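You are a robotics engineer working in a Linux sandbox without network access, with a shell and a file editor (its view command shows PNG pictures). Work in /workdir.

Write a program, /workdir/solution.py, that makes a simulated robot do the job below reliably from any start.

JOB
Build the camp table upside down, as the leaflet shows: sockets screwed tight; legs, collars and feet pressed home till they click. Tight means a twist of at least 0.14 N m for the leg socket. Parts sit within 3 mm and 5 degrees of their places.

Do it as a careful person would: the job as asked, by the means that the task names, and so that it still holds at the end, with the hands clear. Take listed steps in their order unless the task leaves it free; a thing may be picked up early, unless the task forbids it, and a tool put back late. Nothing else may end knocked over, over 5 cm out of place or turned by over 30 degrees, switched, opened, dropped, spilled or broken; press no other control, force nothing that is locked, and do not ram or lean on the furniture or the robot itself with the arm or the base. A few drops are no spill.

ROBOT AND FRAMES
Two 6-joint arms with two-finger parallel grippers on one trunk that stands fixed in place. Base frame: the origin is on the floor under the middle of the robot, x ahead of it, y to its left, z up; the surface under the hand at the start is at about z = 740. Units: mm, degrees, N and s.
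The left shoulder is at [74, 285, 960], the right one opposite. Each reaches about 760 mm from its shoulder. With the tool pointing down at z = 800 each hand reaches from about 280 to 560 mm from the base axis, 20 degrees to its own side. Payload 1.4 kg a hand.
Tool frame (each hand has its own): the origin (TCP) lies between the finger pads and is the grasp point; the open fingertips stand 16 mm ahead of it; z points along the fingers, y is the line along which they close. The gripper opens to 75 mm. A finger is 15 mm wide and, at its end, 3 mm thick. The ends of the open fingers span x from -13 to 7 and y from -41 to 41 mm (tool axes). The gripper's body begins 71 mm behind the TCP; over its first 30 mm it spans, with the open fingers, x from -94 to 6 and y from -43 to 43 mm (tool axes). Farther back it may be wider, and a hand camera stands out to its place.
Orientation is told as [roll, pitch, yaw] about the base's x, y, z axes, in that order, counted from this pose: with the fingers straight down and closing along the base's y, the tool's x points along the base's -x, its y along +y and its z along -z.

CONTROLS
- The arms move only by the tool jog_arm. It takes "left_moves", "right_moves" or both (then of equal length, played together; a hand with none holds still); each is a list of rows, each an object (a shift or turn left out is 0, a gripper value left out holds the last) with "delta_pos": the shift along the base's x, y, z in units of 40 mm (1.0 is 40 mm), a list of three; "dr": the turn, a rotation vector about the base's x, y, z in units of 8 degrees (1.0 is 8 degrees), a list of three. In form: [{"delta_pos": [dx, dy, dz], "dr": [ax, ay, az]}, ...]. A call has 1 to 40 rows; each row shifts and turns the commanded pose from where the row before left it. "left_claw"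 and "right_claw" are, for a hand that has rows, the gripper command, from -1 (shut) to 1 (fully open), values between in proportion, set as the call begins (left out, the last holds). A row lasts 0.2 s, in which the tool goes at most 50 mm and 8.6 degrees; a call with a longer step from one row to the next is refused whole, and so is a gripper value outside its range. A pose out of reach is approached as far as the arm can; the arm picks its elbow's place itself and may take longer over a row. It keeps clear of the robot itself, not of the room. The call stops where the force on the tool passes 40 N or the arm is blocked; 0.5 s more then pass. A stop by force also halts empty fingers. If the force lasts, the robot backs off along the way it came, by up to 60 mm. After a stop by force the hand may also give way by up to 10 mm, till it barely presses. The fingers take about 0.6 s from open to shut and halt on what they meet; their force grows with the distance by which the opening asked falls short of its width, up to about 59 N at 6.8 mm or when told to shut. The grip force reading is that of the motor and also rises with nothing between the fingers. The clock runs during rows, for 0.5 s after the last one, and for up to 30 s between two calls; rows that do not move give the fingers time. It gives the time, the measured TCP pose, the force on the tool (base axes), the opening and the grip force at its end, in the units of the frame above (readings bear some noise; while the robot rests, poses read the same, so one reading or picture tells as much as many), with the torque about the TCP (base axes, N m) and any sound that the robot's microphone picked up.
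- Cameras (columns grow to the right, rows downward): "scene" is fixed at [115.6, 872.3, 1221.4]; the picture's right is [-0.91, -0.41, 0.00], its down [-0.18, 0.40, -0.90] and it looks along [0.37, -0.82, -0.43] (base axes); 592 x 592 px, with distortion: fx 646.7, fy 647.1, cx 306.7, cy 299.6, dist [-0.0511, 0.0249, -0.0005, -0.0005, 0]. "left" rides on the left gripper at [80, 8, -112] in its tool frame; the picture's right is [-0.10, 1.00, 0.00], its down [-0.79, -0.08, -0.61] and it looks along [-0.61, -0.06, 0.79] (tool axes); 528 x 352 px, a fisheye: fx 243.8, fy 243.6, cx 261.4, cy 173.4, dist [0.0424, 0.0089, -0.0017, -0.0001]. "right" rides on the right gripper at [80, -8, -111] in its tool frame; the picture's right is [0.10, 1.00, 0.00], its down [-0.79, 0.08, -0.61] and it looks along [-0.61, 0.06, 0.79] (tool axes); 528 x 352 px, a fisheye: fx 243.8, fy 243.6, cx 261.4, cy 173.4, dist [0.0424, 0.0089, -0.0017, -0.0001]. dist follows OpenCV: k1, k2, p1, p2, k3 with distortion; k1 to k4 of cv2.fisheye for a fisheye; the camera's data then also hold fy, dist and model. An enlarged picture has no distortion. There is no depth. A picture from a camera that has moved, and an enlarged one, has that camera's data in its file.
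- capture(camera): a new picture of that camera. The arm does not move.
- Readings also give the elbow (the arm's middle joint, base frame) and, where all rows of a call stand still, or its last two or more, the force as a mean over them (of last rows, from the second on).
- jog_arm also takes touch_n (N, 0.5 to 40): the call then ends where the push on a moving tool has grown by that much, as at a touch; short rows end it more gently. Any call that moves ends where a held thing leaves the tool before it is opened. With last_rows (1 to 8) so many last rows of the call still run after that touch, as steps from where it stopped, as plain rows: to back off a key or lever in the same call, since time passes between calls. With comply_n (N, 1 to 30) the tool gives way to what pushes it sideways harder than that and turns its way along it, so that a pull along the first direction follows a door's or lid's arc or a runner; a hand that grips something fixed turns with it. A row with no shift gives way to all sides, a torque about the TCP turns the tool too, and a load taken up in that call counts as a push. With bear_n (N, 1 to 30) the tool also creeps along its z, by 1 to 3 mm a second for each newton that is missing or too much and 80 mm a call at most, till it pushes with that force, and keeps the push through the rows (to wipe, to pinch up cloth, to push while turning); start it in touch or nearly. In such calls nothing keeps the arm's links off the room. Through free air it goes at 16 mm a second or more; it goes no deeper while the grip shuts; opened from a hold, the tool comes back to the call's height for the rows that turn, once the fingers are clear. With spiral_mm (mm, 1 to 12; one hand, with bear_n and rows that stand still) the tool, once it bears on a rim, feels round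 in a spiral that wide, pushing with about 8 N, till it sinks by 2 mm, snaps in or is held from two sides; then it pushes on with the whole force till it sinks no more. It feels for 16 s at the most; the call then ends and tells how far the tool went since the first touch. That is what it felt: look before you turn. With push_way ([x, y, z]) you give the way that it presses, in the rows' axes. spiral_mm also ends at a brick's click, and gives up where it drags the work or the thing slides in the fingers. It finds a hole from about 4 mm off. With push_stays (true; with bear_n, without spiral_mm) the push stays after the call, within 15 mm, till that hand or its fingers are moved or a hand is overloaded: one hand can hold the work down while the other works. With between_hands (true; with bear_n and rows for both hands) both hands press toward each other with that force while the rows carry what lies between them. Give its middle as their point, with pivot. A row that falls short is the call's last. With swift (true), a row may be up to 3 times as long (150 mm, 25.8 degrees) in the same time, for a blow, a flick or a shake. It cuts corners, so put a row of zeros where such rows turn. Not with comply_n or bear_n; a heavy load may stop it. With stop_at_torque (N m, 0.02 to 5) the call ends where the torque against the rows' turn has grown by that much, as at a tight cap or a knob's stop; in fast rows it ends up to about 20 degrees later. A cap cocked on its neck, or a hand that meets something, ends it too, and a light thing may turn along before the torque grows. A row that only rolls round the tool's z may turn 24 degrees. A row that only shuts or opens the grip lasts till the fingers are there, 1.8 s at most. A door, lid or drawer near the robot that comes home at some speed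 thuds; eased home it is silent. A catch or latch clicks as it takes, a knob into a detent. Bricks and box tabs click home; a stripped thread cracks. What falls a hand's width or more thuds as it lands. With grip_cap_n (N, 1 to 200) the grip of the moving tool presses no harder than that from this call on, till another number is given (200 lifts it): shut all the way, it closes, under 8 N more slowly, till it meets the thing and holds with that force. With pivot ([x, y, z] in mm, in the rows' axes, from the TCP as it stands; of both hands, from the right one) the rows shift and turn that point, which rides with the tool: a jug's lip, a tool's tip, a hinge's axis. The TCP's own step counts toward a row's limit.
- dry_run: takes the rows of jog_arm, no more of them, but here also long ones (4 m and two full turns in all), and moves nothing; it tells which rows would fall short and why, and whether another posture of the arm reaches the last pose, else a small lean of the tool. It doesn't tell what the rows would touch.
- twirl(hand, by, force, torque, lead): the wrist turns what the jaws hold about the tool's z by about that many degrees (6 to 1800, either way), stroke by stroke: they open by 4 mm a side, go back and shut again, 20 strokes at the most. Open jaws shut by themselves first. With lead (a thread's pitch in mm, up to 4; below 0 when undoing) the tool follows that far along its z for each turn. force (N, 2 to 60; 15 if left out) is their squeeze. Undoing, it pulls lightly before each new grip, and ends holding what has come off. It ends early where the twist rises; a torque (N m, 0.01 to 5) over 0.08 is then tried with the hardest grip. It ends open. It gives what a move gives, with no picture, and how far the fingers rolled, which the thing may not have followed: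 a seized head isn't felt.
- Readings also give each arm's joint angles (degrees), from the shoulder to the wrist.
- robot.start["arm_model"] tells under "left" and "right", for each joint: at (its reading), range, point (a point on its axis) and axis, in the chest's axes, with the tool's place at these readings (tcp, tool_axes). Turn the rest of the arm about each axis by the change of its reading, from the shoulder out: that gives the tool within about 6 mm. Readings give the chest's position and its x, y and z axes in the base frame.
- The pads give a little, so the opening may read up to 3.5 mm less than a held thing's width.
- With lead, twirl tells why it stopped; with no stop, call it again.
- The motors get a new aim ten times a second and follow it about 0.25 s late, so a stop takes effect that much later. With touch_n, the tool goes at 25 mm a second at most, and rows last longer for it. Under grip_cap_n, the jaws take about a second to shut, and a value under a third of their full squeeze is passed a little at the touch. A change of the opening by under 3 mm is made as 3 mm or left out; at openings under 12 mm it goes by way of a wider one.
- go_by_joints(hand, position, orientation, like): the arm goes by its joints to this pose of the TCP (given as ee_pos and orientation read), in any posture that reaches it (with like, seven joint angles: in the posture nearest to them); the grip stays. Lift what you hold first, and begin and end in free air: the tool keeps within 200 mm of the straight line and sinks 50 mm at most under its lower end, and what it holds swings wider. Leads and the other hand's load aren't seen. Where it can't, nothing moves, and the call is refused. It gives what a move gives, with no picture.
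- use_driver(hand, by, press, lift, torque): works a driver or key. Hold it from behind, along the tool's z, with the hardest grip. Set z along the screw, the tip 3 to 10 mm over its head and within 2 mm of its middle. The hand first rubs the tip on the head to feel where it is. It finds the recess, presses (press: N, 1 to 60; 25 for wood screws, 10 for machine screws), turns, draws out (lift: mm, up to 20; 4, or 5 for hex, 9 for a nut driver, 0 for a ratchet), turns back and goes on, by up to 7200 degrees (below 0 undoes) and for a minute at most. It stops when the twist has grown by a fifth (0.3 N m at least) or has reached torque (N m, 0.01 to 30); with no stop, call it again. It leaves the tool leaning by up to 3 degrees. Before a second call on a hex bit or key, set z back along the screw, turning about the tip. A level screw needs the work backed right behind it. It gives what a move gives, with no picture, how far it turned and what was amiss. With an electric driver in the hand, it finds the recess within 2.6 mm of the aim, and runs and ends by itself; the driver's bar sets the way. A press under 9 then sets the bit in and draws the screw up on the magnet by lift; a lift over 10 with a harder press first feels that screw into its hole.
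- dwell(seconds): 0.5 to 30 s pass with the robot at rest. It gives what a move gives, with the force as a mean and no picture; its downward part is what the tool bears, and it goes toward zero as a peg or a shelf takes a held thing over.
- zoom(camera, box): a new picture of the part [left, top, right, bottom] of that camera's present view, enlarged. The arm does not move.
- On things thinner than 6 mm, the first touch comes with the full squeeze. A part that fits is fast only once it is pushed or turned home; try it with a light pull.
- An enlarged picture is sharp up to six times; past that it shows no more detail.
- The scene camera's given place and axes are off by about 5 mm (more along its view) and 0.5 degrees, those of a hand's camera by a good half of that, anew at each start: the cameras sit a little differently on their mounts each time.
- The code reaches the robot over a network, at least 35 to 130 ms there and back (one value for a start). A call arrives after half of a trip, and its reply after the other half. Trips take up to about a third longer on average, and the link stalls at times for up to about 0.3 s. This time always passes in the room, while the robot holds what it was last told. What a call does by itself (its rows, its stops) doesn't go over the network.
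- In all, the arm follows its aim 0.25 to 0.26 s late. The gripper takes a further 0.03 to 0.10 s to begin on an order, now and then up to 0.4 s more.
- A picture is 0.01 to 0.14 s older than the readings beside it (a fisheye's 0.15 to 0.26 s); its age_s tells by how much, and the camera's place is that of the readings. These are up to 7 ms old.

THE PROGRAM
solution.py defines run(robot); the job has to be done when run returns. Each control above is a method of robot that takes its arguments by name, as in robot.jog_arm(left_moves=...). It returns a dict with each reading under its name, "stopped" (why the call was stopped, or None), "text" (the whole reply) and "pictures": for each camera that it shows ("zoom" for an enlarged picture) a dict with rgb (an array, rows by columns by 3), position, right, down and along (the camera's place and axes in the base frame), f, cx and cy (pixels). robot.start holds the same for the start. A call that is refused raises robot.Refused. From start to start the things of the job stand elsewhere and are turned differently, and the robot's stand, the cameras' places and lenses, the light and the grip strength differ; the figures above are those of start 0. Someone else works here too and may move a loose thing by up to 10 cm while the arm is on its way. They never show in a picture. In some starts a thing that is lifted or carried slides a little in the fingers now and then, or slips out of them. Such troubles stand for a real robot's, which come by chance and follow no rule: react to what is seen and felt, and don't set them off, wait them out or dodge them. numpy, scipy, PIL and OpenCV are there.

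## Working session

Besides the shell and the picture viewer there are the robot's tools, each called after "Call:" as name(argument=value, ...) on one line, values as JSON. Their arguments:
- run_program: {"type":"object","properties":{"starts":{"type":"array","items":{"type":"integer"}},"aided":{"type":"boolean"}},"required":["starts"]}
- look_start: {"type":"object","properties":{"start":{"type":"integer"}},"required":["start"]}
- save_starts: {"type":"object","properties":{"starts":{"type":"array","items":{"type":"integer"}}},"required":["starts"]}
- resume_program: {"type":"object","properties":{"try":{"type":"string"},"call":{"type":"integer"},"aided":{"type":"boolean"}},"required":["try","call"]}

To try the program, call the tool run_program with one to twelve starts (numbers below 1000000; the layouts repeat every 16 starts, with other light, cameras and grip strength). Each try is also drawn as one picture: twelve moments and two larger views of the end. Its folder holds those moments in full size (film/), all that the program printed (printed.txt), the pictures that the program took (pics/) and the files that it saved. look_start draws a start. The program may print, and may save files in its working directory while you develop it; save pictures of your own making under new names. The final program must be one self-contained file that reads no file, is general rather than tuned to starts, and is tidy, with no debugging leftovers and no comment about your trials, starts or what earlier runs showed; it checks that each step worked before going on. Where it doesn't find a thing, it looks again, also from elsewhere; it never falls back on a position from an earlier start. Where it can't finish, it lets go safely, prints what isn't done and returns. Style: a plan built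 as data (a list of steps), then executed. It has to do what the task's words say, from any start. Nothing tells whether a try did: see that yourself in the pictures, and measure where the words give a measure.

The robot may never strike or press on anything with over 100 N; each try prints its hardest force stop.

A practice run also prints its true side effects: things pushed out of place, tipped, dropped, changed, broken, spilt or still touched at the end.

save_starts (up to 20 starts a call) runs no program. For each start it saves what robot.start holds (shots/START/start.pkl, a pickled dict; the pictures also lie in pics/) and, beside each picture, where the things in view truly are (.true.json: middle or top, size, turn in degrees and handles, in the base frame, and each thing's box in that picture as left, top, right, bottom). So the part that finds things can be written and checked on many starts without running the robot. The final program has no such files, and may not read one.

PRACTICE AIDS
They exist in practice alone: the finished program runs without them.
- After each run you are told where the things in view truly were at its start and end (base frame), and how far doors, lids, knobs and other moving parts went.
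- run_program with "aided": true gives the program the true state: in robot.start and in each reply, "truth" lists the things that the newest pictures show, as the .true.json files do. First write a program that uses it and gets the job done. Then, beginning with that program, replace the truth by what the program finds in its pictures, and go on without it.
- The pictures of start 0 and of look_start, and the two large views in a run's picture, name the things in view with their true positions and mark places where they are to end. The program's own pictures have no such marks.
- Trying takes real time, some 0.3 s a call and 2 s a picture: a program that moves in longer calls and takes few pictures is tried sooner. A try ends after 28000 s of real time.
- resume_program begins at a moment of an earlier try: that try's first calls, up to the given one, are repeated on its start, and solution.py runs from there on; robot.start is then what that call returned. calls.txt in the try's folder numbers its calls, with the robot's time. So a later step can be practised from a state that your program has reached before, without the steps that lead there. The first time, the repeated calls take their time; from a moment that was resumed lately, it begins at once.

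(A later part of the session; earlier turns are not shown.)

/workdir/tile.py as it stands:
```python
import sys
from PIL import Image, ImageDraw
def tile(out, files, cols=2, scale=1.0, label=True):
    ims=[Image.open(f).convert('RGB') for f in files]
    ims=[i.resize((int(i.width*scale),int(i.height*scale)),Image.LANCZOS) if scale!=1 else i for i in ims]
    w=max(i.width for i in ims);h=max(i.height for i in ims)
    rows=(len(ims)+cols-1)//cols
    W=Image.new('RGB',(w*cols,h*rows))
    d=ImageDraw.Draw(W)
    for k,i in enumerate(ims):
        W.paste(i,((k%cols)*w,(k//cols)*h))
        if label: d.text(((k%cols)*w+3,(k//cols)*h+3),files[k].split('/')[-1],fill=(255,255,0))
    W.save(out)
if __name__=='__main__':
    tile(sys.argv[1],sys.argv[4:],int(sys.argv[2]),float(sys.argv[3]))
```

```bash
cd /workdir; cat src/e_arm.py; W=200 dev/o 032_start69 0 700 | head -120
```

```text
# ---------------------------------------------------------------- driving an arm and its camera

OPEN, BACK_OFF, MOST_LAG = 75.0, 36.0, 88.0
LIGHT_GRIP, FIRM_GRIP = 9.0, 30.0


def read_pose(reply, hand):
    turn = Rotation.from_euler("xyz", reply[hand + "_orientation"], degrees=True).as_matrix()
    return pose(turn @ np.diag([-1.0, 1.0, -1.0]), reply[hand + "_ee_pos"])


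def between(start, end, count):
    twist = twist_between(start, end)
    return [nudged(start, twist * k / count) for k in range(1, count + 1)]


class Link:
    """The robot, its newest readings, and how many clicks it has heard."""

    def __init__(self, robot):
        self.robot, self.reply, self.clicks = robot, robot.start, 0

    def call(self, control, **arguments):
        try:
            reply = getattr(self.robot, control)(**arguments)
        except self.robot.Refused as refusal:
            raise Setback(f"{control} was refused: {refusal}") from refusal
        self.reply = {**self.reply, **reply}
        self.clicks += bool(re.search("heard:.*(click|snap)", reply["text"]))
        return reply


class Arm:
    """One arm. Its aim is the pose it would read if nothing pushed on it; its tool pose is the true one."""

    def __init__(self, link, hand, belief):
        self.link, self.hand, self.belief = link, hand, belief
        self.lens = link.reply["pictures"][hand]
        self.aim, self.lead, self.grasp = self.reading, np.zeros(6), None

    @property
    def reply(self):
        return self.link.reply

    @property
    def reading(self):
        return read_pose(self.reply, self.hand)

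    @property
    def joints(self):
        return backward(self.hand, self.reading)

    @property
    def tool(self):
        return self.belief.tool(self.hand, self.joints)

    @property
    def width(self):
        return self.reply[self.hand + "_grip_width"]

    @property
    def holding(self):
        return 0.68 * self.grasp.width < self.width < self.grasp.width + 3

    def play(self, aims, rest=1, **options):
        """Moves the aim through these poses, a row each; every joint is led by what its friction swallows."""
        rows, most = [], np.array([8.5, 49]) * (3 if options.get("swift") else 1)
        for aim in aims:
            span = norm(twist_between(self.aim, aim).reshape(2, 3))
            for step in between(self.aim, aim, 1 + int(max(span / (most - (0.8, 11))))):
                here, there = backward(self.hand, self.aim), backward(self.hand, step)
                lead = np.clip(self.lead + 6 * (there - here), -JOINT_FRICTION, JOINT_FRICTION)
                twist = (twist_between(self.aim, step)
                         + twist_between(forward(self.hand, there), forward(self.hand, there + lead))
                         - twist_between(forward(self.hand, here), forward(self.hand, here + self.lead)))
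                count = 1 + int(max(norm(twist.reshape(2, 3)) / most))
                rows += [{"delta_pos": (twist[3:] / 40 / count).tolist(), "dr": (twist[:3] / 8 / count).tolist()}] * count
                self.aim, self.lead = step, lead
        rows += [{}] * rest
        for first in range(0, len(rows), 40):
            if self.link.call("jog_arm", **{self.hand + "_moves": rows[first:first + 40]}, **options)["stopped"]:
                self.aim, self.lead = self.reading, np.zeros(6)
                raise Stopped(f"the {self.hand} arm was stopped: {self.reply['stopped']}")

    def settle(self, goal, within):
        """Corrects for friction and sag till the readings show this pose, or backs off if it is held up."""
        wound = np.zeros(6)
        for turn in range(7):
            self.aim = self.reading
            error = twist_between(self.aim, goal)
            if (norm(error.reshape(2, 3)) < np.multiply((0.65, 1), within + 0.6 * max(0, turn - 2))).all():
                return
            stuck = norm(error[3:]) > 2.5 and wound[3:] @ unit(error[3:]) > max(8, 2 * norm(error[3:]))
            if stuck or error[5] < -1 and self.reply[self.hand + "_force"][2] > 6:
                self.play([nudged(self.aim, -wound)])
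                self.aim = self.reading
                if norm(error[3:]) > within + 4:
                    raise Setback(f"something is in the {self.hand} hand's way")
                return
            self.play([nudged(self.aim, error * (0.7 if turn else 1))])
            wound += error * (0.7 if turn else 1)

    def follow(self, waypoints, pace):
        """Runs through joint angles, at so many mm a row."""
        aims, here = [], self.joints
        for there in waypoints:
            samples = forward(self.hand, np.linspace(here, there, 21))
            steps = twist_between(samples[:-1], samples[1:])
            count = 1 + int(20 * max(norm(steps[:, :3]).max() / 7.4, norm(steps[:, 3:]).max() / pace))
            aims += list(forward(self.hand, np.linspace(here, there, count + 1)[1:]))
            here = there
        self.aim = self.reading
        self.play(aims)
        self.settle(aims[-1], 6.0)

    def reading_for(self, tool):
        joints = self.belief.joints_for(self.hand, tool)
        if np.min(joint_room(joints)) < -1:
            raise Setback(f"a pose is out of the {self.hand} arm's reach")
        return forward(self.hand, joints)

    def slide(self, tool, within=None, pace=10.0):
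        """Moves the tool straight to a true pose, and settles there if a tolerance is given."""
        goal = self.reading_for(tool)
        twist = twist_between(self.aim, goal)
        self.play(between(self.aim, goal, 1 + int(max(norm(twist[:3]) / 5, norm(twist[3:]) / pace))))
        if within:
            self.settle(goal, within)

    def seek(self, tool, mouths, depth, covariance):
        """Lets the held part feel its way, pressing lightly, into the openings that it touches at this pose.

        It feels farther where its place is less certain. A brace with one eye on is swung about that eye.
        """
        local, reach = carry(inverse(tool), mouths), np.linalg.cholesky(covariance + 0.6 * np.eye(2)) / 3.3
        bias, sunk = np.zeros(6), np.zeros(len(mouths))
        for k in range(13):
            aside = np.r_[max(0, k - 3) * reach @ RING[19 * k % len(RING)], 0]
            hinge, lever = mouths[sunk.argmax()], mouths[sunk.argmin()] - mouths[sunk.argmax()]
            goal = moved(tool, aside)
            if np.ptp(sunk) > 2.5:
                goal = swung(tool, hinge, np.degrees(2 * np.cross(lever, aside)[2] / (lever @ lever)))
            force = min(0.4 * k, 3.5 if sunk.min() > 2 else 1.6)
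            self.play([self.pushing(moved(nudged(goal, bias), -3.5 * UP), force)])
            error, sunk = twist_between(self.tool, goal), (mouths - carry(self.tool, local))[:, 2]
            if sunk.min() > depth:
                self.play([self.reading_for(moved(nudged(tool, bias), -(error[5] + 1) * UP))])
                return True
            bias[:5] += np.clip(0.6 * error[:5], -2, 2) * (sunk.max() < 1.5)
        return False

    def lower(self, tool, until, stride=8.0):
        """Goes gently down to a height above this pose, or till it is held up; returns the height reached."""
        aimed = self.aim[2, 3] - self.reading[2, 3] + self.tool[2, 3] - tool[2, 3]
        while True:
            height = self.tool[2, 3] - tool[2, 3]
            if height < until + 1 or height - aimed > 7 or aimed < until - 4:
                return height
            aimed -= np.clip(aimed - until + 1, 3, stride)
            self.slide(moved(tool, aimed * UP), pace=4)

    def ease(self):
        """Stops pushing."""
        self.play([self.reading])

    def pushing(self, tool, force, way=-UP):
        """The aim at which the tool, held up at this pose, pushes with a force, as far as it can."""
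        joints = backward(self.hand, self.reading_for(tool))
        wound = wind_up(self.hand, joints, force * way)
        return forward(self.hand, joints + wound * min(1, MOST_LAG / max(lag(self.hand, joints, force), 1)))

    def drag(self, by):
        """Slides what the fingers hold along the table, with as much force as that takes; returns how far it went."""
        start = self.tool
        for force in np.arange(0, 6, 0.75):
            if (self.tool - start)[:3, 3] @ unit(by) < norm(by) - 4:
                self.play(between(self.aim, self.pushing(moved(start, by), force, unit(by)), 3 if force else 12))
        self.ease()
        return (self.tool - start)[:3, 3] * (1, 1, 0)

    def strayed(self, seat):
        """Whether the tool has got too far below or beside a pose for what it holds to be still on its seat."""
        off = (self.tool - seat)[:3, 3]
        return off[2] < -15 or norm(off[:2]) > 11

    def press(self, seat, travel):
        """Pushes down harder and harder, then with a short run-up, till something clicks; returns whether it did."""
        def level(above):
            return moved(seat, UP * (self.tool[2, 3] - seat[2, 3] + above))

        def worth_pressing():
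            return self.link.clicks == clicks and self.holding and not self.strayed(seat)

        clicks, most = self.link.clicks, min(30, MOST_LAG / lag(self.hand, self.joints, 1))
        with contextlib.suppress(Stopped):
            for force in np.linspace(0, most, 2 + int(most / 3))[1:]:
                if worth_pressing():
                    self.play([self.pushing(level(0), force)])
        for run_up in (3, 5, 8, 11, 14):
            if worth_pressing() and run_up + 5 < travel:
                with contextlib.suppress(Stopped):
                    self.ease()
                    self.slide(level(run_up + 3))
                    self.play([self.pushing(moved(seat, -min(2 * run_up, 16) * UP), 0.8 * most)], swift=True)
        return self.link.clicks > clicks

    def grip(self, width, squeeze=200):
        self.play([], rest=3, grip_cap_n=squeeze, **{self.hand + "_claw": float(np.clip(2 * width / OPEN - 1, -1, 1))})

    def pinch(self, squeeze=200):
        self.grip(0, squeeze)
        if not self.holding:
            raise Setback(f"the {self.hand} fingers didn't close on the part as they should")

    def twist(self, tools):
        """Turns clockwise through these poses with fingers that may slip; returns the degrees turned."""
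        before = self.tool
        try:
            self.play(self.reading_for(tools))
        except Stopped:
            if "left the tool" not in self.reply["stopped"]:
                raise
        return (10 - twist_between(before, self.tool)[2]) % 360 - 10

    def view(self, picture):
        view = View(picture, self.belief.camera(self.hand, self.joints))
        for vertices in hand_pieces(self.width + 1):
            view.hide(carry(self.tool, vertices), 1.5)
        return view

    def capture(self):
        return self.view(self.link.call("capture", camera=self.hand)["pictures"][self.hand])

    def zoom(self, points, margin=8):
        """An enlarged picture that shows these points."""
        camera = self.belief.camera(self.hand, self.joints)
        pixels = lens_pixels(self.lens, carry(inverse(camera), points))
        least = max(45, 60 * self.lens["f"] / norm(np.mean(points, 0) - camera[:3, 3]))
        size = np.array(self.lens["rgb"].shape[1::-1])
        half = np.minimum(max(least, np.ptp(pixels, axis=0).max() / 2 + margin), size / 2)
        middle = np.clip((pixels.min(0) + pixels.max(0)) / 2, half, size - half)
        box = [int(value) for value in np.r_[middle - half, middle + half]]
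        return self.view(self.link.call("zoom", camera=self.hand, box=box)["pictures"]["zoom"])

    def find_fingers(self):
        """Fits the open fingers in their own camera's picture, starting from its nominal seat."""
        tips = [("dark", vertices) for vertices in finger_pieces(self.width, FINGER[:3])]
        view = self.zoom(carry(self.tool, [(7, side * self.width / 2, z) for side in (-1, 1) for z in (16, -20)]))
        view.frame, view.hidden[:] = self.belief.seats[self.hand], 0
        return fit_shape([view], tips, np.eye(4), doubt(0.1, 3))
[0 0] get_bearings
[7 8] fit x [ 0.4 -1.5 -1.9] tilt 0.0 q0.68 n253 moved [-0. -0. 0. 0.4 -1.5 -1.9]
[10 13] fit x [ 0.2 -1.5 -1.8] tilt 0.0 q0.66 n253 moved [ 0. -0. -0. 0.2 -1.5 -1.8]
[13 20] fit x [ 0.3 -1.5 -1.9] tilt 0.0 q0.67 n253 moved [-0. -0. 0. 0.3 -1.5 -1.9]
[16 25] fit x [ 0.3 -1.5 -1.8] tilt 0.0 q0.67 n253 moved [-0. -0. 0. 0.3 -1.5 -1.8]
[20 35] fit x [-0.5 1.6 -1.3] tilt 0.1 q0.67 n249 moved [-0. -0.1 0. -0.5 1.6 -1.3]
[23 39] fit x [-0.5 1.6 -1.3] tilt 0.1 q0.66 n249 moved [-0. -0.1 0. -0.5 1.6 -1.3]
[26 43] fit x [-0.5 1.6 -1.2] tilt 0.1 q0.69 n249 moved [-0. -0.1 0. -0.5 1.6 -1.2]
[29 47] fit x [-0.5 1.6 -1.3] tilt 0.1 q0.68 n249 moved [-0. -0.1 0. -0.5 1.6 -1.3]
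[29 47] survey {'socket': 4, 'leg': 4, 'long brace': 2, 'short brace': 2, 'collar': 4, 'foot': 4}
[32 50] identify [ 519.3 -123. 753.7] ['collar'] -> collar [ 516.6 -122.6 755.8] tilt 0 q0.80
[33 50] identify [ 447.5 -184.6 753.7] ['collar'] -> collar [ 446.3 -183.4 755.7] tilt 0 q0.88
[34 50] identify [393.2 -9.2 753.7] ['collar'] -> collar [392.3 -11. 755.7] tilt 0 q0.72
[35 50] identify [293.7 138.8 753.7] ['collar'] -> collar [291.3 146.6 755.8] tilt 0 q0.90
[36 50] identify [485.9 -18.4 753.7] ['socket', 'foot'] -> foot [486.9 -13.8 761.2] tilt 1 q0.98
[37 50] identify [ 468.4 -258.9 753.7] ['socket', 'foot'] -> socket [ 479. -275.9 752.8] tilt 96 q0.90
[38 50] identify [ 495.9 -173.4 753.7] ['socket', 'foot'] -> foot [ 499.9 -173.9 761.2] tilt 1 q0.82
[39 50] identify [ 429.6 -240.1 753.7] ['socket', 'foot'] -> socket [ 421. -256.5 752.9] tilt 97 q1.00
[40 50] identify [296. 131.2 753.7] ['socket', 'foot'] -> socket [288.6 191.4 771.3] tilt 130 q0.62
[41 50] identify [557.4 -30. 753.7] ['socket', 'foot'] -> socket [555.7 -35.6 763.9] tilt 97 q0.41
 [ -0.6, ] []
[44 73] identify [ 416.2 -145.5 753.7] ['socket', 'foot'] -> foot [ 417.1 -139. 761.1] tilt 1 q0.97
[45 73] identify [ 439.5 -273.3 753.7] ['socket', 'foot'] -> foot [ 473.5 -272.1 750. ] tilt 180 q0.53
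[46 73] identify [ 391.5 -215.1 753.7] ['socket', 'foot'] -> foot [ 389.9 -203.2 763.6] tilt 18 q0.77
[47 73] identify [ 277.4 -138.3 753.7] ['socket', 'foot'] -> foot [ 248.2 -120.5 749.6] tilt 85 q0.33
 [ -0.6, Sighting(kind='foot', fit=Fit(frame=array([[ -0.8, 0.6, -0.3, 392.9],
 [ -0.] []
 [ -0.6, Sighting(kind='foot', fit=Fit(frame=array([[ -0.8, 0.6, -0.3, 392.9],
 [ -0.] [[[ 389.9 -203.2 763.6] [socket foot]]]
[54 99] identify [ 389.9 -203.2 763.6] ['socket', 'foot'] -> foot [ 387.3 -202.8 761.1] tilt 1 q0.81
[55 99] identify [374.2 40.4 753.6] ['socket', 'foot'] -> socket [361.8 50.8 769.7] tilt 96 q0.32
[56 99] identify [401.5 -20.6 753.6] ['socket', 'foot'] -> foot [393.7 -8.6 760.6] tilt 85 q0.43
[57 99] identify [ 426. -157.2 753.6] ['socket', 'foot'] -> socket [ 451.5 -179.1 769.7] tilt 180 q0.19
[58 99] identify [ 396.6 -228. 753.6] ['socket', 'foot'] -> socket [ 426.1 -252.8 752.7] tilt 96 q0.97
 [ -0.6, Sighting(kind='foot', fit=Fit(frame=array([[ -0.8, 0.6, -0.3, 392.9],
 [ -0.] [[[288.6 191.4 771.3] [socket foot]]]
[62 122] identify [288.6 191.4 771.3] ['socket', 'foot'] -> socket [282.3 220.7 764.1] tilt 97 q0.93
[63 122] identify [299.1 133.2 754.1] ['socket', 'foot'] -> foot [291.6 147.3 765.1] tilt 132 q0.61
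 [ -0.6, Sighting(kind='foot', fit=Fit(frame=array([[ -0.8, 0.6, -0.3, 392.9],
 [ -0.] []
[67 137] identify [ 632.4 -129.6 753.9] ['socket', 'foot'] -> socket [ 635.4 -108.5 753. ] tilt 96 q0.88
[68 137] identify [ 554.7 -194.6 753.9] ['socket', 'foot'] -> foot [ 550.7 -185.5 764.2] tilt 113 q0.68
[69 137] identify [ 506.8 -185.2 753.9] ['socket', 'foot'] -> foot [ 504. -171. 760.9] tilt 85 q0.64
[70 137] identify [ 553.7 -139.3 753.9] ['socket', 'foot'] -> foot [ 553.9 -127.2 761.3] tilt 180 q0.65
[71 137] identify [550.6 -83. 753.9] ['socket', 'foot'] -> foot [550.4 -72.1 760.9] tilt 85 q0.89
 [ -0.6, Sighting(kind='foot', fit=Fit(frame=array([[ -0.8, 0.6, -0.3, 392.9],
 [ -0. Sighting(kind='socket', fit=Fit(frame=array([[ -0. , 1. , 0.1, 633.9],
 [ 0.1, ] []
[74 151] identify [ 626.8 -109.6 753.5] ['socket', 'foot'] -> socket [ 635. -110.6 752.7] tilt 96 q0.78
[74 151] fetch_early [socket/1 socket/0 socket/2 socket/3 leg/1 leg/0]
[74 151] make_room [<collar board None>]
[74 151] shift_aside <collar board None> M(right ga30+ w22 [-4.7 0. 20.3] S[ 347.7 -146.1 749.5]t0)
[74 151] grasp <collar board None> M(right ga30+ w22 [-4.7 0. 20.3] S[ 347.7 -146.1 749.5]t0)
[77 175] remeasure right <collar board None>
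[78 175] refit collar [289.2 149.6 755.4] tilt 0.6 q0.85 v1.0 moved [ 0.4 0.1 -0.1 -0.2 -1.4 0.1]
[85 184] place right <collar right None> S[ 347.7 -146.1 749.5]t0
[88 187] fit collar [ 344.9 -148.1 803.4] tilt 1.2 q0.68 n72 moved [ 0.5 -0.9 0. 0. 0.1 -0.7]
[91 191] lower [ 343.9 -147.7 772.2] -1
[95 196] CHECKPOINT cp00 pics 57 cpu 104
[95 196] perform socket/1
[95 196] screw socket/1
[95 196] deliver socket/1
[95 196] route socket [281.6 220.8 763.9] [M(left ga60+ w24 [-8.2 0. 39.1] S[518. 334.9 755.9]t0)] 1s
[95 196] grasp <socket board None> M(left ga60+ w24 [-8.2 0. 39.1] S[518. 334.9 755.9]t0)
[99 213] remeasure left <socket board None>
[100 213] identify [281.3 220.9 763.7] ['socket'] -> socket [292.2 254.1 763.7] tilt 96 q0.35
[100 213] refit socket [284.9 227.7 763.8] tilt 96.6 q0.19 v1.0 moved [ 0. 0. -7.4 3.6 6.8 0.1]
[100 213] confirm left <socket board None>
[101 213] remeasure left <socket board None>
[102 213] identify [281.3 220.9 763.7] ['socket'] -> socket [292.1 253. 763.7] tilt 96 q0.34
[102 213] refit socket [285.2 227.1 763.8] tilt 96.6 q0.19 v1.0 moved [-0. -0. -7. 3.9 6.1 0.1]
[104 221] remeasure left <socket board None>
[105 221] identify [281.1 220.9 763.5] ['socket'] -> socket [298. 254.4 763.5] tilt 96 q0.31
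[105 221] refit socket [282.2 222.2 763.5] tilt 96.6 q0.15 v1.0 moved [ 0. -0. -4.4 1.2 1.3 0. ]
[107 227] remeasure left <socket board None>
[108 227] identify [281.1 220.8 763.5] ['socket'] -> socket [290.2 190.2 766.7] tilt 107 q0.32
[108 227] refit socket [280.4 219.2 763.5] tilt 96.6 q0.15 v1.0 moved [ 0. -0. -4.7 -0.6 -1.6 0. ]
[108 227] SETBACK a socket isn't where it should be
[108 227] FAILED _perform2 socket/1 a socket isn't where it should be
[108 227] recover
[110 231] survey {'socket': 4, 'leg': 4, 'long brace': 2, 'short brace': 2, 'collar': 4, 'foot': 4}
[113 234] identify [345.4 399.3 753.4] ['socket', 'foot'] -> foot [347.1 411.9 760.4] tilt 85 q0.62
[114 234] identify [319.3 102.9 753.4] ['socket', 'foot'] -> socket [320.9 98.5 769.5] tilt 97 q0.40
[126 261] identify [ 604.1 -104.6 753.5] ['socket', 'foot'] -> socket [ 634.9 -108.8 752.7] tilt 97 q0.83
[127 261] identify [399.3 -21. 753.5] ['socket', 'foot'] -> foot [397.8 -16.7 760.9] tilt 180 q0.61
[128 261] identify [556. -25.3 753.5] ['socket', 'foot'] -> socket [557.8 -27.4 763.6] tilt 96 q0.41
[129 261] identify [ 543. -135.6 753.5] ['socket', 'foot'] -> foot [ 537.9 -116.4 760.5] tilt 85 q0.36
[130 261] identify [494.8 -26.4 753.5] ['socket', 'foot'] -> foot [486.3 -32.2 761. ] tilt 1 q0.41
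[135 281] identify [527.8 401.9 753.8] ['socket', 'foot'] -> foot [517.9 396. 761.4] tilt 1 q0.55
[136 281] identify [527.9 460.4 753.8] ['socket', 'foot'] -> foot [560.1 520.2 760.8] tilt 85 q0.65
[140 291] identify [ 407.5 -228.7 754.1] ['socket', 'foot'] -> socket [ 422.1 -252.6 753.2] tilt 96 q0.83
[141 291] identify [ 421.5 -156.7 754.1] ['socket', 'foot'] -> socket [ 428.8 -166.7 764.2] tilt 96 q0.19
[146 305] identify [530.1 585.2 754.2] ['socket', 'foot'] -> socket [545.6 591.5 764.3] tilt 96 q0.50
[150 315] identify [ 446.1 -265.6 753.9] ['socket', 'foot'] -> socket [ 478.6 -270.2 753. ] tilt 96 q0.96
[151 315] identify [ 409.3 -229.2 753.9] ['socket', 'foot'] -> socket [ 420.9 -251.3 753. ] tilt 96 q0.87
[152 315] identify [ 542.5 -191.8 753.9] ['socket', 'foot'] -> foot [ 552.4 -194.7 760.9] tilt 85 q0.67
[153 315] identify [545.2 -80.1 753.9] ['socket', 'foot'] -> foot [550.8 -66.8 761.3] tilt 180 q0.71
[157 334] identify [311.2 632. 753.8] ['socket', 'foot'] -> foot [315.4 637.8 749.8] tilt 85 q0.48
[161 346] identify [ 456. -289. 753.9] ['socket', 'foot'] -> socket [ 478.1 -275.5 753.1] tilt 96 q0.60
[162 346] identify [ 358.3 -162.6 753.9] ['socket', 'foot'] -> foot [ 349.6 -148. 760.9] tilt 85 q0.51
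[163 346] identify [ 415.8 -281.6 753.9] ['socket', 'foot'] -> socket [ 421.3 -254. 753. ] tilt 96 q0.79
[166 353] identify [599.8 -97.9 753.9] ['socket', 'foot'] -> socket [ 633.3 -109.4 753. ] tilt 96 q0.77
[167 353] identify [492.4 -24.9 753.9] ['socket', 'foot'] -> foot [484.3 -12. 761.3] tilt 180 q0.48
[168 353] identify [556.7 -23.9 753.9] ['socket', 'foot'] -> socket [556.3 -28.8 764. ] tilt 96 q0.39
[169 353] identify [ 430.7 -158.4 753.9] ['socket', 'foot'] -> socket [ 421.4 -179.8 764. ] tilt 97 q0.23
[170 353] identify [ 442.3 -261.7 753.9] ['socket', 'foot'] -> foot [ 460. -266.4 749.9] tilt 85 q0.58
[176 372] identify [573.1 573.3 753.9] ['socket', 'foot'] -> foot [544.6 582.4 764.9] tilt 131 q0.85
[179 378] identify [527.6 545. 753.8] ['socket', 'foot'] -> foot [555.6 538.5 760.8] tilt 85 q0.77
[185 391] identify [ 609. -113. 753.8] ['socket', 'foot'] -> socket [ 633.6 -109.4 752.9] tilt 96 q0.72
[186 391] identify [493.4 -26. 753.8] ['socket', 'foot'] -> foot [484.3 -10.7 761.2] tilt 180 q0.70
[187 391] identify [555.9 -24.5 753.8] ['socket', 'foot'] -> foot [551.2 -18.9 760.8] tilt 85 q0.58
[188 391] identify [ 556.2 -196.8 753.8] ['socket', 'foot'] -> socket [ 536.2 -200. 763.9] tilt 96 q0.33
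[189 391] identify [557.4 -83.5 753.8] ['socket', 'foot'] -> foot [552.9 -67.6 761.2] tilt 180 q0.63
[190 391] identify [ 557.1 -140.9 753.8] ['socket', 'foot'] -> foot [ 553.4 -126.3 761.2] tilt 180 q0.43
[193 403] identify [ 461. -285.8 753.9] ['socket', 'foot'] -> socket [ 480. -273.4 753. ] tilt 96 q0.81
[194 403] identify [ 418.6 -279.7 753.9] ['socket', 'foot'] -> socket [ 422. -254.4 753. ] tilt 96 q0.61
[195 403] identify [ 357.1 -163. 753.9] ['socket', 'foot'] -> foot [ 348.4 -148.1 761.3] tilt 180 q0.41
[196 403] identify [ 409.8 -155. 753.9] ['socket', 'foot'] -> foot [ 414.6 -148.6 760.9] tilt 85 q0.86
[199 411] identify [ 487.6 -296.6 753.9] ['socket', 'foot'] -> foot [ 491. -278.7 750.3] tilt 0 q0.42
[202 417] identify [ 248.3 -172. 754. ] ['socket', 'foot'] -> socket [ 234.3 -188.5 753.1] tilt 96 q0.31
```

```bash
cd /workdir; cat dev/tail.py; cat dev/o; cat build.py; cat dev/sub.py
```

```text
# ================= dev harness
import sys,os,pickle,time,traceback,inspect as _insp
from PIL import Image
np.set_printoptions(precision=1,suppress=True,linewidth=200)
_NAMES={'leg socket':'socket','lock collar':'collar','rubber foot':'foot','table leg':'leg','long brace':'long brace','short brace':'short brace'}
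class _Cap(BaseException): pass
class _R:
    def __init__(s,r): s.r=r;s.start=r.start;s.n=0;s.clock=0;s.truth=r.start.get('truth');s.pics=0
    def __getattr__(s,k):
        f=getattr(s.r,k)
        if k=='Refused': return f
        def g(**a):
            if s.n>2600 or time.process_time()>1100: raise _Cap()
            s.n+=1;o=f(**a);k=='jog_arm' and _jog(s,a,o);s.clock=o.get('clock',s.clock);s.pics+=k in('zoom','capture')
            if o.get('truth'): s.truth=o['truth']
            return o
        return g
_G={}
def _jog(s,a,o):
    for h in HANDS:
        if h+'_moves' not in a: continue
        c=_G.setdefault('cmd',{}).get(h)
        if c is None: c=read_pose(o,h)
        else:
            for r in a[h+'_moves']: c=nudged(c,np.r_[np.multiply(r.get('dr',[0,0,0]),8),np.multiply(r.get('delta_pos',[0,0,0]),40)])
        if o['stopped']: c=read_pose(o,h)
        _G['cmd'][h]=c;fr=[x.function for x in _insp.stack(0)[2:7] if x.function not in('g','play','_play2')]
        open('jog.txt','a').write(f"{s.n} {h} {fr[0]} {len(a[h+'_moves'])} "+' '.join(f'{x:.2f}' for x in np.r_[backward(h,c),backward(h,read_pose(o,h))])+'\n')
def _dump(tag,*a):
    def slim(v):
        if isinstance(v,list): return [slim(x) for x in v]
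        if isinstance(v,View): return ('view',cv2.imencode('.png',v.rgb,[cv2.IMWRITE_PNG_COMPRESSION,1])[1],np.packbits(v.hidden),v.lens,v.frame,v.slack)
        return v
    _G['j']=_G.get('j',0)+1;os.makedirs('dump',exist_ok=True);pickle.dump([slim(x) for x in a],open(f"dump/{_G['r'].n:04d}_{_G['j']}_{tag.replace(' ','')}.pkl",'wb'))
def _log(*a): _G['f'].write(f"[{_G['r'].n} {_G['r'].clock:.0f}] "+'  '*_G.get('d',0)+' '.join(str(x) for x in a)+'\n')
def _fmt(x):
    if isinstance(x,Part): return f'<{x.kind} {x.base} {x.slot}>'
    if isinstance(x,Arm): return x.hand
    if isinstance(x,Stance): return f'S{x.frame[:3,3]}t{angle(x.frame[:3,2],UP):.0f}'
    if isinstance(x,Move): return f'M({x.hand} ga{angle(x.pick[:3,2],-UP):.0f}{"+-"[int(x.grasp.frame[0,2]<0)]} w{x.grasp.width} {x.grasp.frame[:3,3]} {_fmt(x.target)})'
    if isinstance(x,np.ndarray): return str(x[:3,3]) if x.shape==(4,4) else str(x) if x.size<8 else '..'
    if isinstance(x,(list,tuple)): return '['+' '.join(map(_fmt,x[:6]))+']'
    if isinstance(x,float): return f'{x:.2f}'
    if isinstance(x,View): return 'view'
    if isinstance(x,Fit): return f'fit q{x.quality:.2f}'
    if isinstance(x,Step): return f'{x.kind}/{x.slot}'
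    return str(x)[:90]
def _trace(cls,name):
    f=getattr(cls,name)
    def g(self,*a,**k):
        _log(name,*map(_fmt,a));_G['d']=_G.get('d',0)+1
        try:
            o=f(self,*a,**k)
            if o is not None and not isinstance(o,(Arm,tuple)): _log('=',_fmt(o))
            return o
        except Setback as e:
            if not getattr(e,'said',0): _log('SETBACK',e);e.said=1
            raise
        finally: _G['d']-=1
    setattr(cls,name,g)
def _pic(v,lines,tag):
    im=np.clip(v.rgb*(150/max(np.percentile(v.rgb,80),40)),0,255).astype(np.uint8)
    cs,_=cv2.findContours(v.hidden,cv2.RETR_LIST,cv2.CHAIN_APPROX_NONE);cv2.drawContours(im,cs,-1,(255,255,0),1)
    for l in lines:
        for u in v.project(l.points): cv2.circle(im,(int(round(u[0])),int(round(u[1]))),1,(255,0,0),-1)
    os.makedirs('dbg',exist_ok=True);Image.fromarray(im).save(f"dbg/{_G['r'].n:04d}_{tag.replace(' ','')}.jpg",quality=88)
_fit=fit_shape
def fit_shape(views,pieces,frame,cov,pivot=(0,0,0),*a,**k):
    f=_fit(views,pieces,frame,cov,pivot,*a,**k);kind=next((n for n,s in SHAPES.items() if s.pieces is pieces),'x');who=sys._getframe(1+(sys._getframe(1).f_code.co_name=='best_fit')).f_code.co_name
    if any(fr.function=='identify' for fr in _insp.stack(0)[1:6]) or any(fr.function=='fit_eyes' for fr in _insp.stack(0)[1:6]): return f
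    if any(fr.function=='refit' for fr in _insp.stack(0)[1:5]): return f
    _dump(who+'_'+kind,views,kind,frame,cov,pivot)
    _log('fit',kind,carry(f.frame,pivot),f'tilt {angle(f.frame[:3,2],UP):.1f} q{f.quality:.2f} n{len(f.matched)} moved',twist_between(frame@shift(*pivot),f.frame@shift(*pivot)))
    if who in('gauge',): _log('  sd',np.sqrt(np.diag(f.covariance))*10,'eyes',*[(v.frame[:3,3]-f.frame[:3,3]).round() for v in views])
    _G['i']=_G.get('i',0)+1
    for k,v in enumerate(views): _pic(v,[silhouette(v,pieces,f.frame)],f"{who}_{kind}_{_G['i']}_{k}")
    return f
_fe=fit_eyes
def fit_eyes(views,shape,frame):
    f=_fe(views,shape,frame);kind=next(n for n,s in SHAPES.items() if s is shape)
    _dump('gauge_'+kind,views,kind,frame,None,(0,0,0))
    _log('EYES',kind,f.frame[:3,3],f'tilt {angle(f.frame[:3,2],UP):.1f} q{f.quality:.2f} views {len(views)} moved',twist_between(frame,f.frame),'sd',[np.sqrt(np.linalg.eigvalsh(f.scatter(o))) for o in shape.openings])
    _G['i']=_G.get('i',0)+1
    for k,v in enumerate(views): _pic(v,[silhouette(v,shape.pieces,f.frame)],f"gauge_{kind}_{_G['i']}_{k}")
    return f
_ident=identify
def identify(world,view,point,kinds):
    kind,f=_ident(world,view,point,kinds);_log('identify',point,kinds,'->',kind,carry(f.frame,SHAPES[kind].middle),f'tilt {angle(f.frame[:3,2],UP):.0f} q{f.quality:.2f}')
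    _pic(view,[silhouette(view,SHAPES[kind].pieces,f.frame)],'id_'+kind);return kind,f
_refit=refit
def refit(world,view,part):
    F=world.frame(part);f=_refit(world,view,part);k=part.kind;m=shift(*SHAPES[k].middle)
    _log('refit',k,carry(f.frame,SHAPES[k].middle),f'tilt {angle(f.frame[:3,2],UP):.1f} q{f.quality:.2f} v{shown(view,k,f.frame):.1f} moved',twist_between(F@m,f.frame@m))
    _dump('refit_'+k,view,k,F,copy.deepcopy(vars(world.belief)),part.slot);_pic(view,[silhouette(view,SHAPES[k].pieces,f.frame)],'refit_'+k);return f
_route=route
def route(world,part,goals):
    t=time.process_time();m=_route(world,part,goals);_log('route',part.kind,world.middle(part),_fmt(m),f'{time.process_time()-t:.0f}s');return m
_obs=Belief.observe
def _observe(self,view,hand,joints,fixed=()):
    rel=lambda:inverse(self.top)@self.tool(hand,joints);a=rel();b4=copy.deepcopy(vars(self));s4=self.state;o=_obs(self,view,hand,joints)
    if self.state is s4: o=f'IGNORED {o}' and (_log('obs ignored'),_dump('obs',view,b4,hand,joints),_pic(view,[straight_edges(view,self.top,rim_runs(TOP_HALF,14,TOP_THICK,'green'),5)],'obs'),o)[-1]
    _log('obs',hand[0],'zoom' if fixed else '',o,'tool/top moved',twist_between(a,rel()),'top',self.value('top'),'board',self.value('board'))
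    if fixed or not o: _pic(view,[silhouette(view,p,self.top@pl) for p,pl in fixed]+[straight_edges(view,self.top,rim_runs(TOP_HALF,14,TOP_THICK,'green'),5)],'obs')
    return o
Belief.observe=_observe
_play=Arm.play
def _play2(self,aims,rest=1,**o):
    try: _play(self,aims,rest,**o)
    finally:
        r=self.reply;h=self.hand;who=sys._getframe(1).f_code.co_name
        extra=[l for l in r['text'].split('\n') if not l.startswith(('left_','right_','chest','clock')) and l.strip() and 'joints allow' not in l and 'stops so far' not in l]
        F=np.array(r[h+'_force'])
        if who not in('settle','slide','follow') or extra or norm(F)>6:
            _log('.',who,self.tool[:3,3],'lag',twist_between(self.reading,self.aim),'F',F,'Mz',r[h+'_moment'][2],'w',r[h+'_grip_width'],*[e[:330] for e in extra])
Arm.play=_play2
for _n,_f in list(vars(Builder).items()):
    if callable(_f) and _n[0]!='_' and not _insp.isgeneratorfunction(_f) and _n not in('other','watch','look','close_up','missing','part_at','goals','drive','park','travel','hold_of','back_off','nearer_arm','attempt','left_on','carry_out','build'): _trace(Builder,_n)
for _n in('lower','seek','press','drag'): _trace(Arm,_n)
def _save(b,name):
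    st={k:v for k,v in vars(b).items() if k not in('link','arms','world','belief')};st['reply_']=b.link.reply
    st['n_']=_G['r'].n;st['k_']=_G.get('k',0)
    pickle.dump((vars(b.belief),[vars(p) for p in b.world.parts],st,{h:{k:v for k,v in vars(a).items() if k not in('link','belief','grasp')} for h,a in b.arms.items()},_G['start']),open(f'{name}.pkl','wb'));_log('CHECKPOINT',name,'pics',_G['r'].pics,'cpu',round(time.process_time()))
_perform=Builder.perform
def _perform2(self,step):
    _G['k']=k=PLAN.index(step)
    _G['c']=c=_G.get('c',-1)+1;_save(self,f'cp{c:02d}')
    return _perform(self,step)
Builder.perform=_perform2
_run=run
def run(robot):
    _G['f']=sys.stdout=open('out.txt','w',buffering=1);r=_G['r']=_R(robot);_G['start']={k:v for k,v in robot.start.items() if k!='truth'}
    try:
        if not RESUME: _run(r)
        else:
            bel,parts,st,arms,start=pickle.load(open(RESUME,'rb'));r.start=_G['start']=start;b=Builder(r);vars(b.belief).update(bel);b.world.parts=[p for p in b.world.parts if p.kind in('cup','stud') and not any(q['kind']=='cup' for q in parts)]+[Part(**p) for p in parts];vars(b).update(st)
            for h in HANDS: vars(b.arms[h]).update({k:v for k,v in arms[h].items() if k in('aim','lead')})
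            b.link.reply={**st.get('reply_',{}),**robot.start}
            r.n=st.get('n_',0)
            b.build([s for s in PLAN[:UNTIL] if not getattr(b.world.fitted(s.kind,s.slot),'done',0)])
            if not UNTIL: b.finish(PLAN)
            _save(b,'cp99')
    except _Cap: _log('CAPPED')
    except Exception: _log('CRASH',''.join(traceback.format_exc().splitlines(True)[-9:]))
    _log('END pics',r.pics,'cpu',round(time.process_time()))
def _attempt(self,action,*a):
    try: action(*a)
    except Setback as e: _log('FAILED',getattr(action,'__name__',''),*map(_fmt,a),e);return False
    except Exception:
        _log('CRASH',''.join(traceback.format_exc().splitlines(True)[-9:]));return False
    return True
Builder.attempt=_attempt
ATTEMPTS=4
#!/bin/bash
# usage: o run [from] [to] [all]
f=/workdir/runs/$1/out.txt
awk -v a=${2:-0} -v b=${3:-999999} '{n=substr($1,2)+0; if($1 ~ /^\[/) cur=n; if(cur>=a && cur<=b) print}' $f | { if [ -z "$4" ]; then grep -v -e ' obs ' -e ' \. ' -e 'relocate' -e 'measure_hold' -e 'hover ' -e '  = ' -e ' release' -e 'survey \[' -e 'inspect '; else cat; fi; } | sed -e 's/  */ /g' | cut -c1-${W:-190}
"""build.py | build.py dev [run/cp.pkl [until]] [x=dev/file.py]"""
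import glob,sys
s=''.join(open(f).read().rstrip('\n')+'\n\n\n' for f in sorted(glob.glob('/workdir/src/[a-z]_*.py'))).rstrip('\n')+'\n'
x=[a[2:] for a in sys.argv if a.startswith('x=')];A=[a for a in sys.argv if not a.startswith('x=')]
if len(A)>1:
    res=A[2] if len(A)>2 else None;until=int(A[3]) if len(A)>3 else None
    s+=open('/workdir/dev/tail.py').read()+f"RESUME={res and '/workdir/runs/'+res!r};UNTIL={until}\n"
    for f in x: s+=open(f).read()
    if res: print([l for l in open('/workdir/runs/'+res.split('/')[0]+'/out.txt') if 'CHECKPOINT '+res.split('/')[1][:-4]+' ' in l])
compile(s,'s','exec');open('/workdir/solution.py','w').write(s)
def sub(f,a,b,n=1):
    p='/workdir/src/'+f if not f.startswith('/') else f
    s=open(p).read();assert s.count(a)>=1,(f,a);assert n==0 or s.count(a)==1,('multi',f,a);open(p,'w').write(s.replace(a,b))
def subfn(f,start,end,new):
    """replace from the text 'start' up to (not including) the text 'end'"""
    p='/workdir/src/'+f;s=open(p).read();i=s.index(start);j=s.index(end,i+1) if end else len(s);open(p,'w').write(s[:i]+new+s[j:])
```

```bash
cd /workdir; ls runs/032_start69 runs/032_start69/dbg | head -60; cat runs/032_start69/printed.txt | tail -30 | cut -c1-600; W=220 dev/o 032_start69 74 101 all
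```

```text
runs/032_start69:
calls.txt
cp00.pkl
cp01.pkl
cp02.pkl
cp03.pkl
cp04.pkl
cp05.pkl
cp06.pkl
cp07.pkl
dbg
dump
film
film.png
jog.txt
out.txt
pics
printed.txt
solution.py

runs/032_start69/dbg:
0007_find_fingers_x_1_0.jpg
0010_find_fingers_x_2_0.jpg
0013_find_fingers_x_3_0.jpg
0016_find_fingers_x_4_0.jpg
0020_find_fingers_x_5_0.jpg
0023_find_fingers_x_6_0.jpg
0026_find_fingers_x_7_0.jpg
0029_find_fingers_x_8_0.jpg
0032_id_collar.jpg
0033_id_collar.jpg
0034_id_collar.jpg
0035_id_collar.jpg
0036_id_foot.jpg
0037_id_socket.jpg
0038_id_foot.jpg
0039_id_socket.jpg
0040_id_socket.jpg
0041_id_socket.jpg
0044_id_foot.jpg
0045_id_foot.jpg
0046_id_foot.jpg
0047_id_foot.jpg
0054_id_foot.jpg
0055_id_socket.jpg
0056_id_foot.jpg
0057_id_socket.jpg
0058_id_socket.jpg
0062_id_socket.jpg
0063_id_foot.jpg
0067_id_socket.jpg
0068_id_foot.jpg
0069_id_foot.jpg
0070_id_foot.jpg
0071_id_foot.jpg
0074_id_socket.jpg
0078_refit_collar.jpg
0088_measure_hold_collar_9_0.jpg
0100_id_socket.jpg
0100_refit_socket.jpg
[74 151] identify [ 626.8 -109.6 753.5] ['socket', 'foot'] -> socket [ 635. -110.6 752.7] tilt 96 q0.78
[74 151] fetch_early [socket/1 socket/0 socket/2 socket/3 leg/1 leg/0]
[74 151] make_room [<collar board None>]
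[74 151] shift_aside <collar board None> M(right ga30+ w22 [-4.7 0. 20.3] S[ 347.7 -146.1 749.5]t0)
[74 151] grasp <collar board None> M(right ga30+ w22 [-4.7 0. 20.3] S[ 347.7 -146.1 749.5]t0)
[75 170] . grip [ 567.2 -132.6 943. ] lag [ 0.2 -0.1 -0.4 1.2 -1.6 0.4] F [-1.4 -1.1 1.1] Mz 0.01 w 28.7
[77 175] obs r True tool/top moved [-0. 0. -0.1 0.5 -0.8 -0.1] top [ 0.5 434.1 204.5] board [ 0.6 434.4 205.6 749.3]
[77 175] remeasure right <collar board None>
[78 175] refit collar [289.2 149.6 755.4] tilt 0.6 q0.85 v1.0 moved [ 0.4 0.1 -0.1 -0.2 -1.4 0.1]
[78 175] = True
[84 183] . grip [287.4 147. 771. ] lag [-0.2 0.1 -0.1 0. -1.5 -1.2] F [-0.8 -1.3 0.3] Mz 0.04 w 20.6
[85 184] place right <collar right None> S[ 347.7 -146.1 749.5]t0
[85 184] hover right <collar right None> S[ 347.7 -146.1 749.5]t0
[87 187] obs r True tool/top moved [ 0.1 0.1 0.1 -0.2 0.2 -1.3] top [ 0.4 433.9 204.3] board [ 0.5 434.3 205.8 749.9]
[87 187] measure_hold right <collar right None>
[88 187] fit collar [ 344.9 -148.1 803.4] tilt 1.2 q0.68 n72 moved [ 0.5 -0.9 0. 0. 0.1 -0.7]
[88 187] = True
[91 191] = <function Builder.hover.<locals>.above at 0x7f6e95165760>
[91 191] lower [ 343.9 -147.7 772.2] -1
[92 193] = -0.41
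[92 193] = [ 343.9 -147.7 772.2]
[92 193] release right <collar right None> [ 346.6 -146. 749.9]
[93 194] . ease [ 345.3 -147.6 773. ] lag [-0.1 0.2 0. -1.2 -0.3 -1.1] F [ 0.9 -0.1 0.7] Mz 0.03 w 20.6 heard: thud
[94 195] . grip [ 346. -147.2 773.4] lag [ 0. -0.1 -0. -1.8 -0.7 -1.6] F [ 0.1 -0.5 -0.9] Mz -0.01 w 28.7
[95 196] CHECKPOINT cp00 pics 57 cpu 104
[95 196] perform socket/1
[95 196] screw socket/1
[95 196] deliver socket/1
[95 196] route socket [281.6 220.8 763.9] [M(left ga60+ w24 [-8.2 0. 39.1] S[518. 334.9 755.9]t0)] 1s
[95 196] grasp <socket board None> M(left ga60+ w24 [-8.2 0. 39.1] S[518. 334.9 755.9]t0)
[96 204] . grip [ 310.5 301.6 1236.1] lag [ 0.1 0.1 -0.2 0.8 -0.5 -0.6] F [0.1 0.1 0. ] Mz -0.03 w 38.0
[99 213] obs l True tool/top moved [-0.1 0.1 -0.2 -1. -1.3 0.3] top [ 0.5 433.6 204.5] board [ 0.6 434. 206. 749.7]
[99 213] remeasure left <socket board None>
[100 213] identify [281.3 220.9 763.7] ['socket'] -> socket [292.2 254.1 763.7] tilt 96 q0.35
[100 213] refit socket [284.9 227.7 763.8] tilt 96.6 q0.19 v1.0 moved [ 0. 0. -7.4 3.6 6.8 0.1]
[100 213] = False
[100 213] confirm left <socket board None>
[101 213] obs l True tool/top moved [-0. 0. -0.1 0.3 0.5 0.1] top [ 0.6 433.4 204.4] board [ 0.6 434. 206. 749.6]
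[101 213] remeasure left <socket board None>
```

```bash
cd /workdir/runs/032_start69; ls pics | head -60 | tr '\n' ' '; python ../../tile.py /tmp/t.png 3 1 dbg/0062_id_socket.jpg dbg/0078_refit_collar.jpg dbg/0100_refit_socket.jpg; grep -n "^7[4-9] \|^8[0-9] \|^9[0-9] " jog.txt | cut -c1-150
```

```text
000_left.json 000_left.png 000_right.json 000_right.png 000_scene.json 000_scene.png 001_scene.json 001_scene.png 002_left.json 002_left.png 003_right.json 003_right.png 007_left.json 007_left.png 008_zoom.json 008_zoom.png 011_left.json 011_left.png 012_zoom.json 012_zoom.png 015_left.json 015_left.png 016_zoom.json 016_zoom.png 019_left.json 019_left.png 020_zoom.json 020_zoom.png 024_right.json 024_right.png 025_zoom.json 025_zoom.png 027_right.json 027_right.png 028_zoom.json 028_zoom.png 031_right.json 031_right.png 032_zoom.json 032_zoom.png 034_right.json 034_right.png 035_zoom.json 035_zoom.png 038_right.json 038_right.png 039_zoom.json 039_zoom.png 040_zoom.json 040_zoom.png 041_zoom.json 041_zoom.png 042_zoom.json 042_zoom.png 043_zoom.json 043_zoom.png 044_zoom.json 044_zoom.png 045_zoom.json 045_zoom.png 22:75 right call 3 16.58 50.52 42.09 63.59 83.60 -8.60 16.67 50.99 40.58 64.55 83.93 -8.63
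23:76 right call 18 62.80 37.20 99.02 12.98 90.60 6.53 62.96 36.91 98.54 13.69 90.52 6.41
24:79 right call 3 62.20 41.14 96.97 11.11 89.83 5.83 62.65 40.50 97.12 11.83 90.48 6.25
25:80 right call 2 62.17 40.14 96.94 11.04 89.62 5.60 62.52 40.36 96.83 11.75 90.16 5.93
26:81 right call 4 62.53 45.01 94.11 9.69 90.25 5.99 62.63 44.16 94.78 10.29 90.09 5.87
27:82 right call 2 62.41 45.41 93.36 10.33 90.43 6.14 62.61 44.46 94.33 10.37 90.39 6.02
28:83 right call 2 62.42 45.48 93.15 10.35 89.84 6.11 62.51 44.57 94.00 10.36 90.11 6.01
29:84 right call 3 62.42 45.48 93.15 10.35 89.84 6.11 62.60 44.55 93.77 10.39 90.13 5.99
30:85 right call 5 62.47 40.72 91.44 16.00 89.79 5.74 62.58 40.80 91.93 15.89 89.97 5.71
31:86 right call 11 26.90 10.70 140.94 -2.12 88.28 1.32 27.03 10.71 140.90 -1.65 88.66 1.32
32:89 right call 4 27.32 17.42 141.49 -7.63 88.13 1.37 27.32 16.25 141.86 -7.05 88.29 1.24
33:90 right call 2 26.95 17.95 140.59 -7.77 88.90 1.72 26.80 16.90 141.26 -7.40 88.68 1.40
34:91 right call 2 27.49 17.39 141.23 -7.13 88.27 1.39 27.46 16.89 141.50 -7.23 88.75 1.55
35:92 right call 3 26.98 19.35 141.49 -9.51 88.05 1.18 27.27 18.02 141.66 -8.62 88.76 1.37
36:93 right call 2 27.29 18.35 140.89 -8.51 88.80 1.35 27.21 17.90 141.52 -8.56 88.74 1.32
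37:94 right call 3 27.29 18.35 140.89 -8.51 88.80 1.35 27.22 17.99 141.01 -7.84 88.73 1.34
38:95 right call 5 26.81 8.52 143.70 -0.89 88.19 1.01 27.01 8.24 143.58 -0.75 88.73 1.15
39:96 left call 3 0.73 -14.75 62.84 81.71 90.79 1.27 0.90 -15.09 64.04 80.35 90.66 0.95
40:97 right call 16 0.14 -15.37 65.24 80.02 90.44 0.12 -0.22 -14.73 64.52 80.01 90.15 -0.21
41:98 left call 21 -27.28 21.69 148.72 20.53 52.53 75.06 -26.38 21.55 148.48 19.78 53.07 75.99
```

View /workdir/runs/032_start69/film.png

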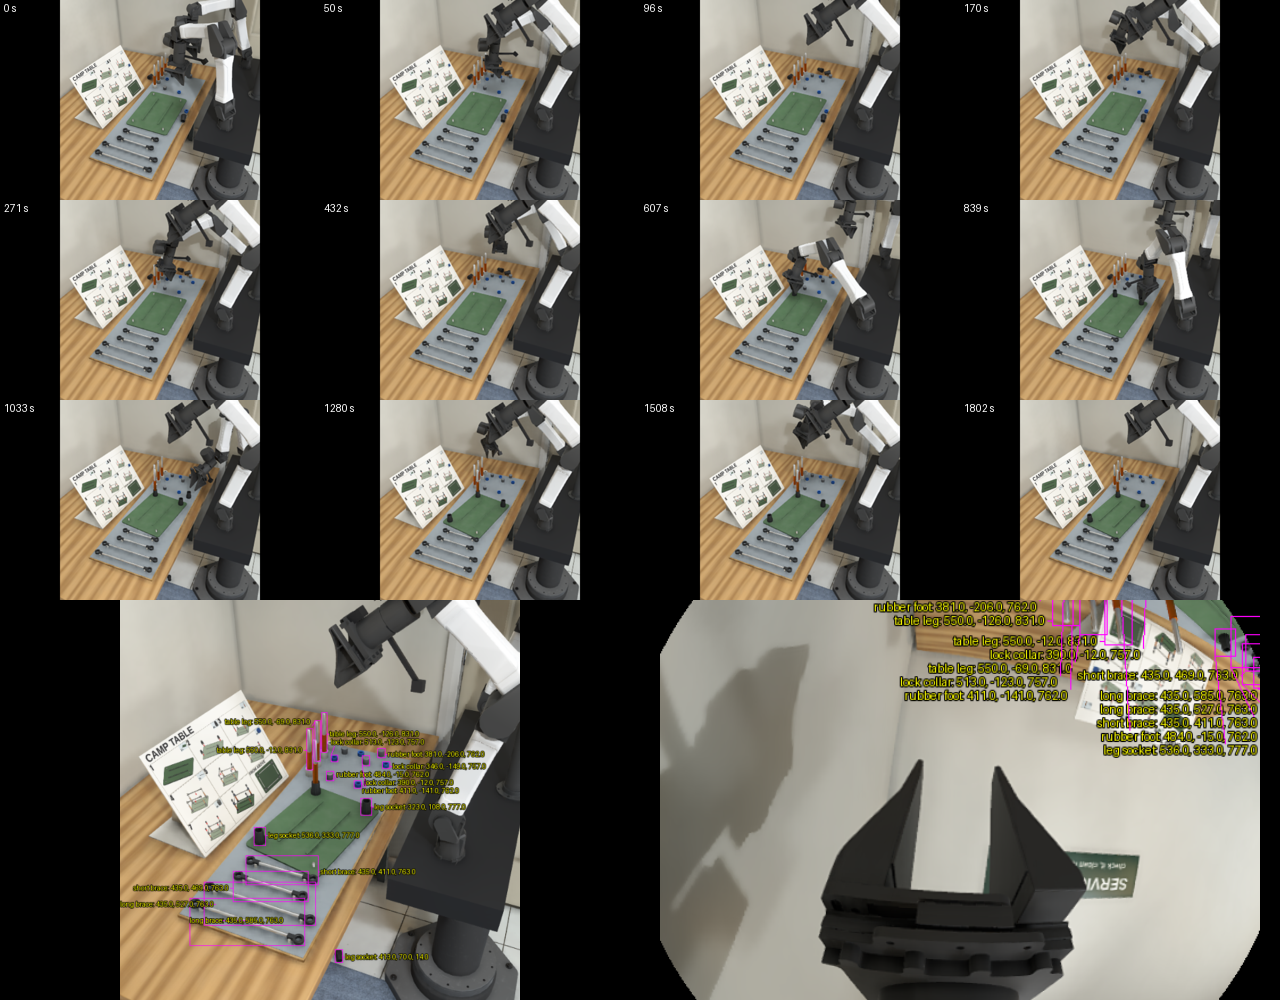

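```bash
cd /workdir/runs/032_start69; ls pics/*.png | sed -n 50,66p | tr '\n' ' '; sed -n 75,100p calls.txt | cut -c1-140
```

```text
pics/085_zoom.png pics/086_zoom.png pics/087_zoom.png pics/089_zoom.png pics/090_zoom.png pics/093_right.png pics/094_zoom.png pics/098_right.png pics/099_zoom.png pics/109_right.png pics/110_zoom.png pics/123_left.png pics/124_zoom.png pics/125_left.png pics/127_zoom.png pics/129_left.png pics/130_zoom.png 75 170.3 s jog_arm
76 174.9 s jog_arm
77 175.1 s capture
78 175.3 s zoom
79 176.9 s jog_arm
80 177.9 s jog_arm
81 179.3 s jog_arm
82 180.3 s jog_arm
83 181.4 s jog_arm
84 182.8 s jog_arm
85 184.4 s jog_arm
86 187.4 s jog_arm
87 187.5 s capture
88 187.8 s zoom
89 189.4 s jog_arm
90 190.4 s jog_arm
91 191.4 s jog_arm
92 192.7 s jog_arm
93 193.7 s jog_arm
94 194.9 s jog_arm
95 196.5 s jog_arm
96 204.1 s jog_arm
97 208.2 s jog_arm
98 213.3 s jog_arm
99 213.4 s capture
100 213.7 s zoom
```

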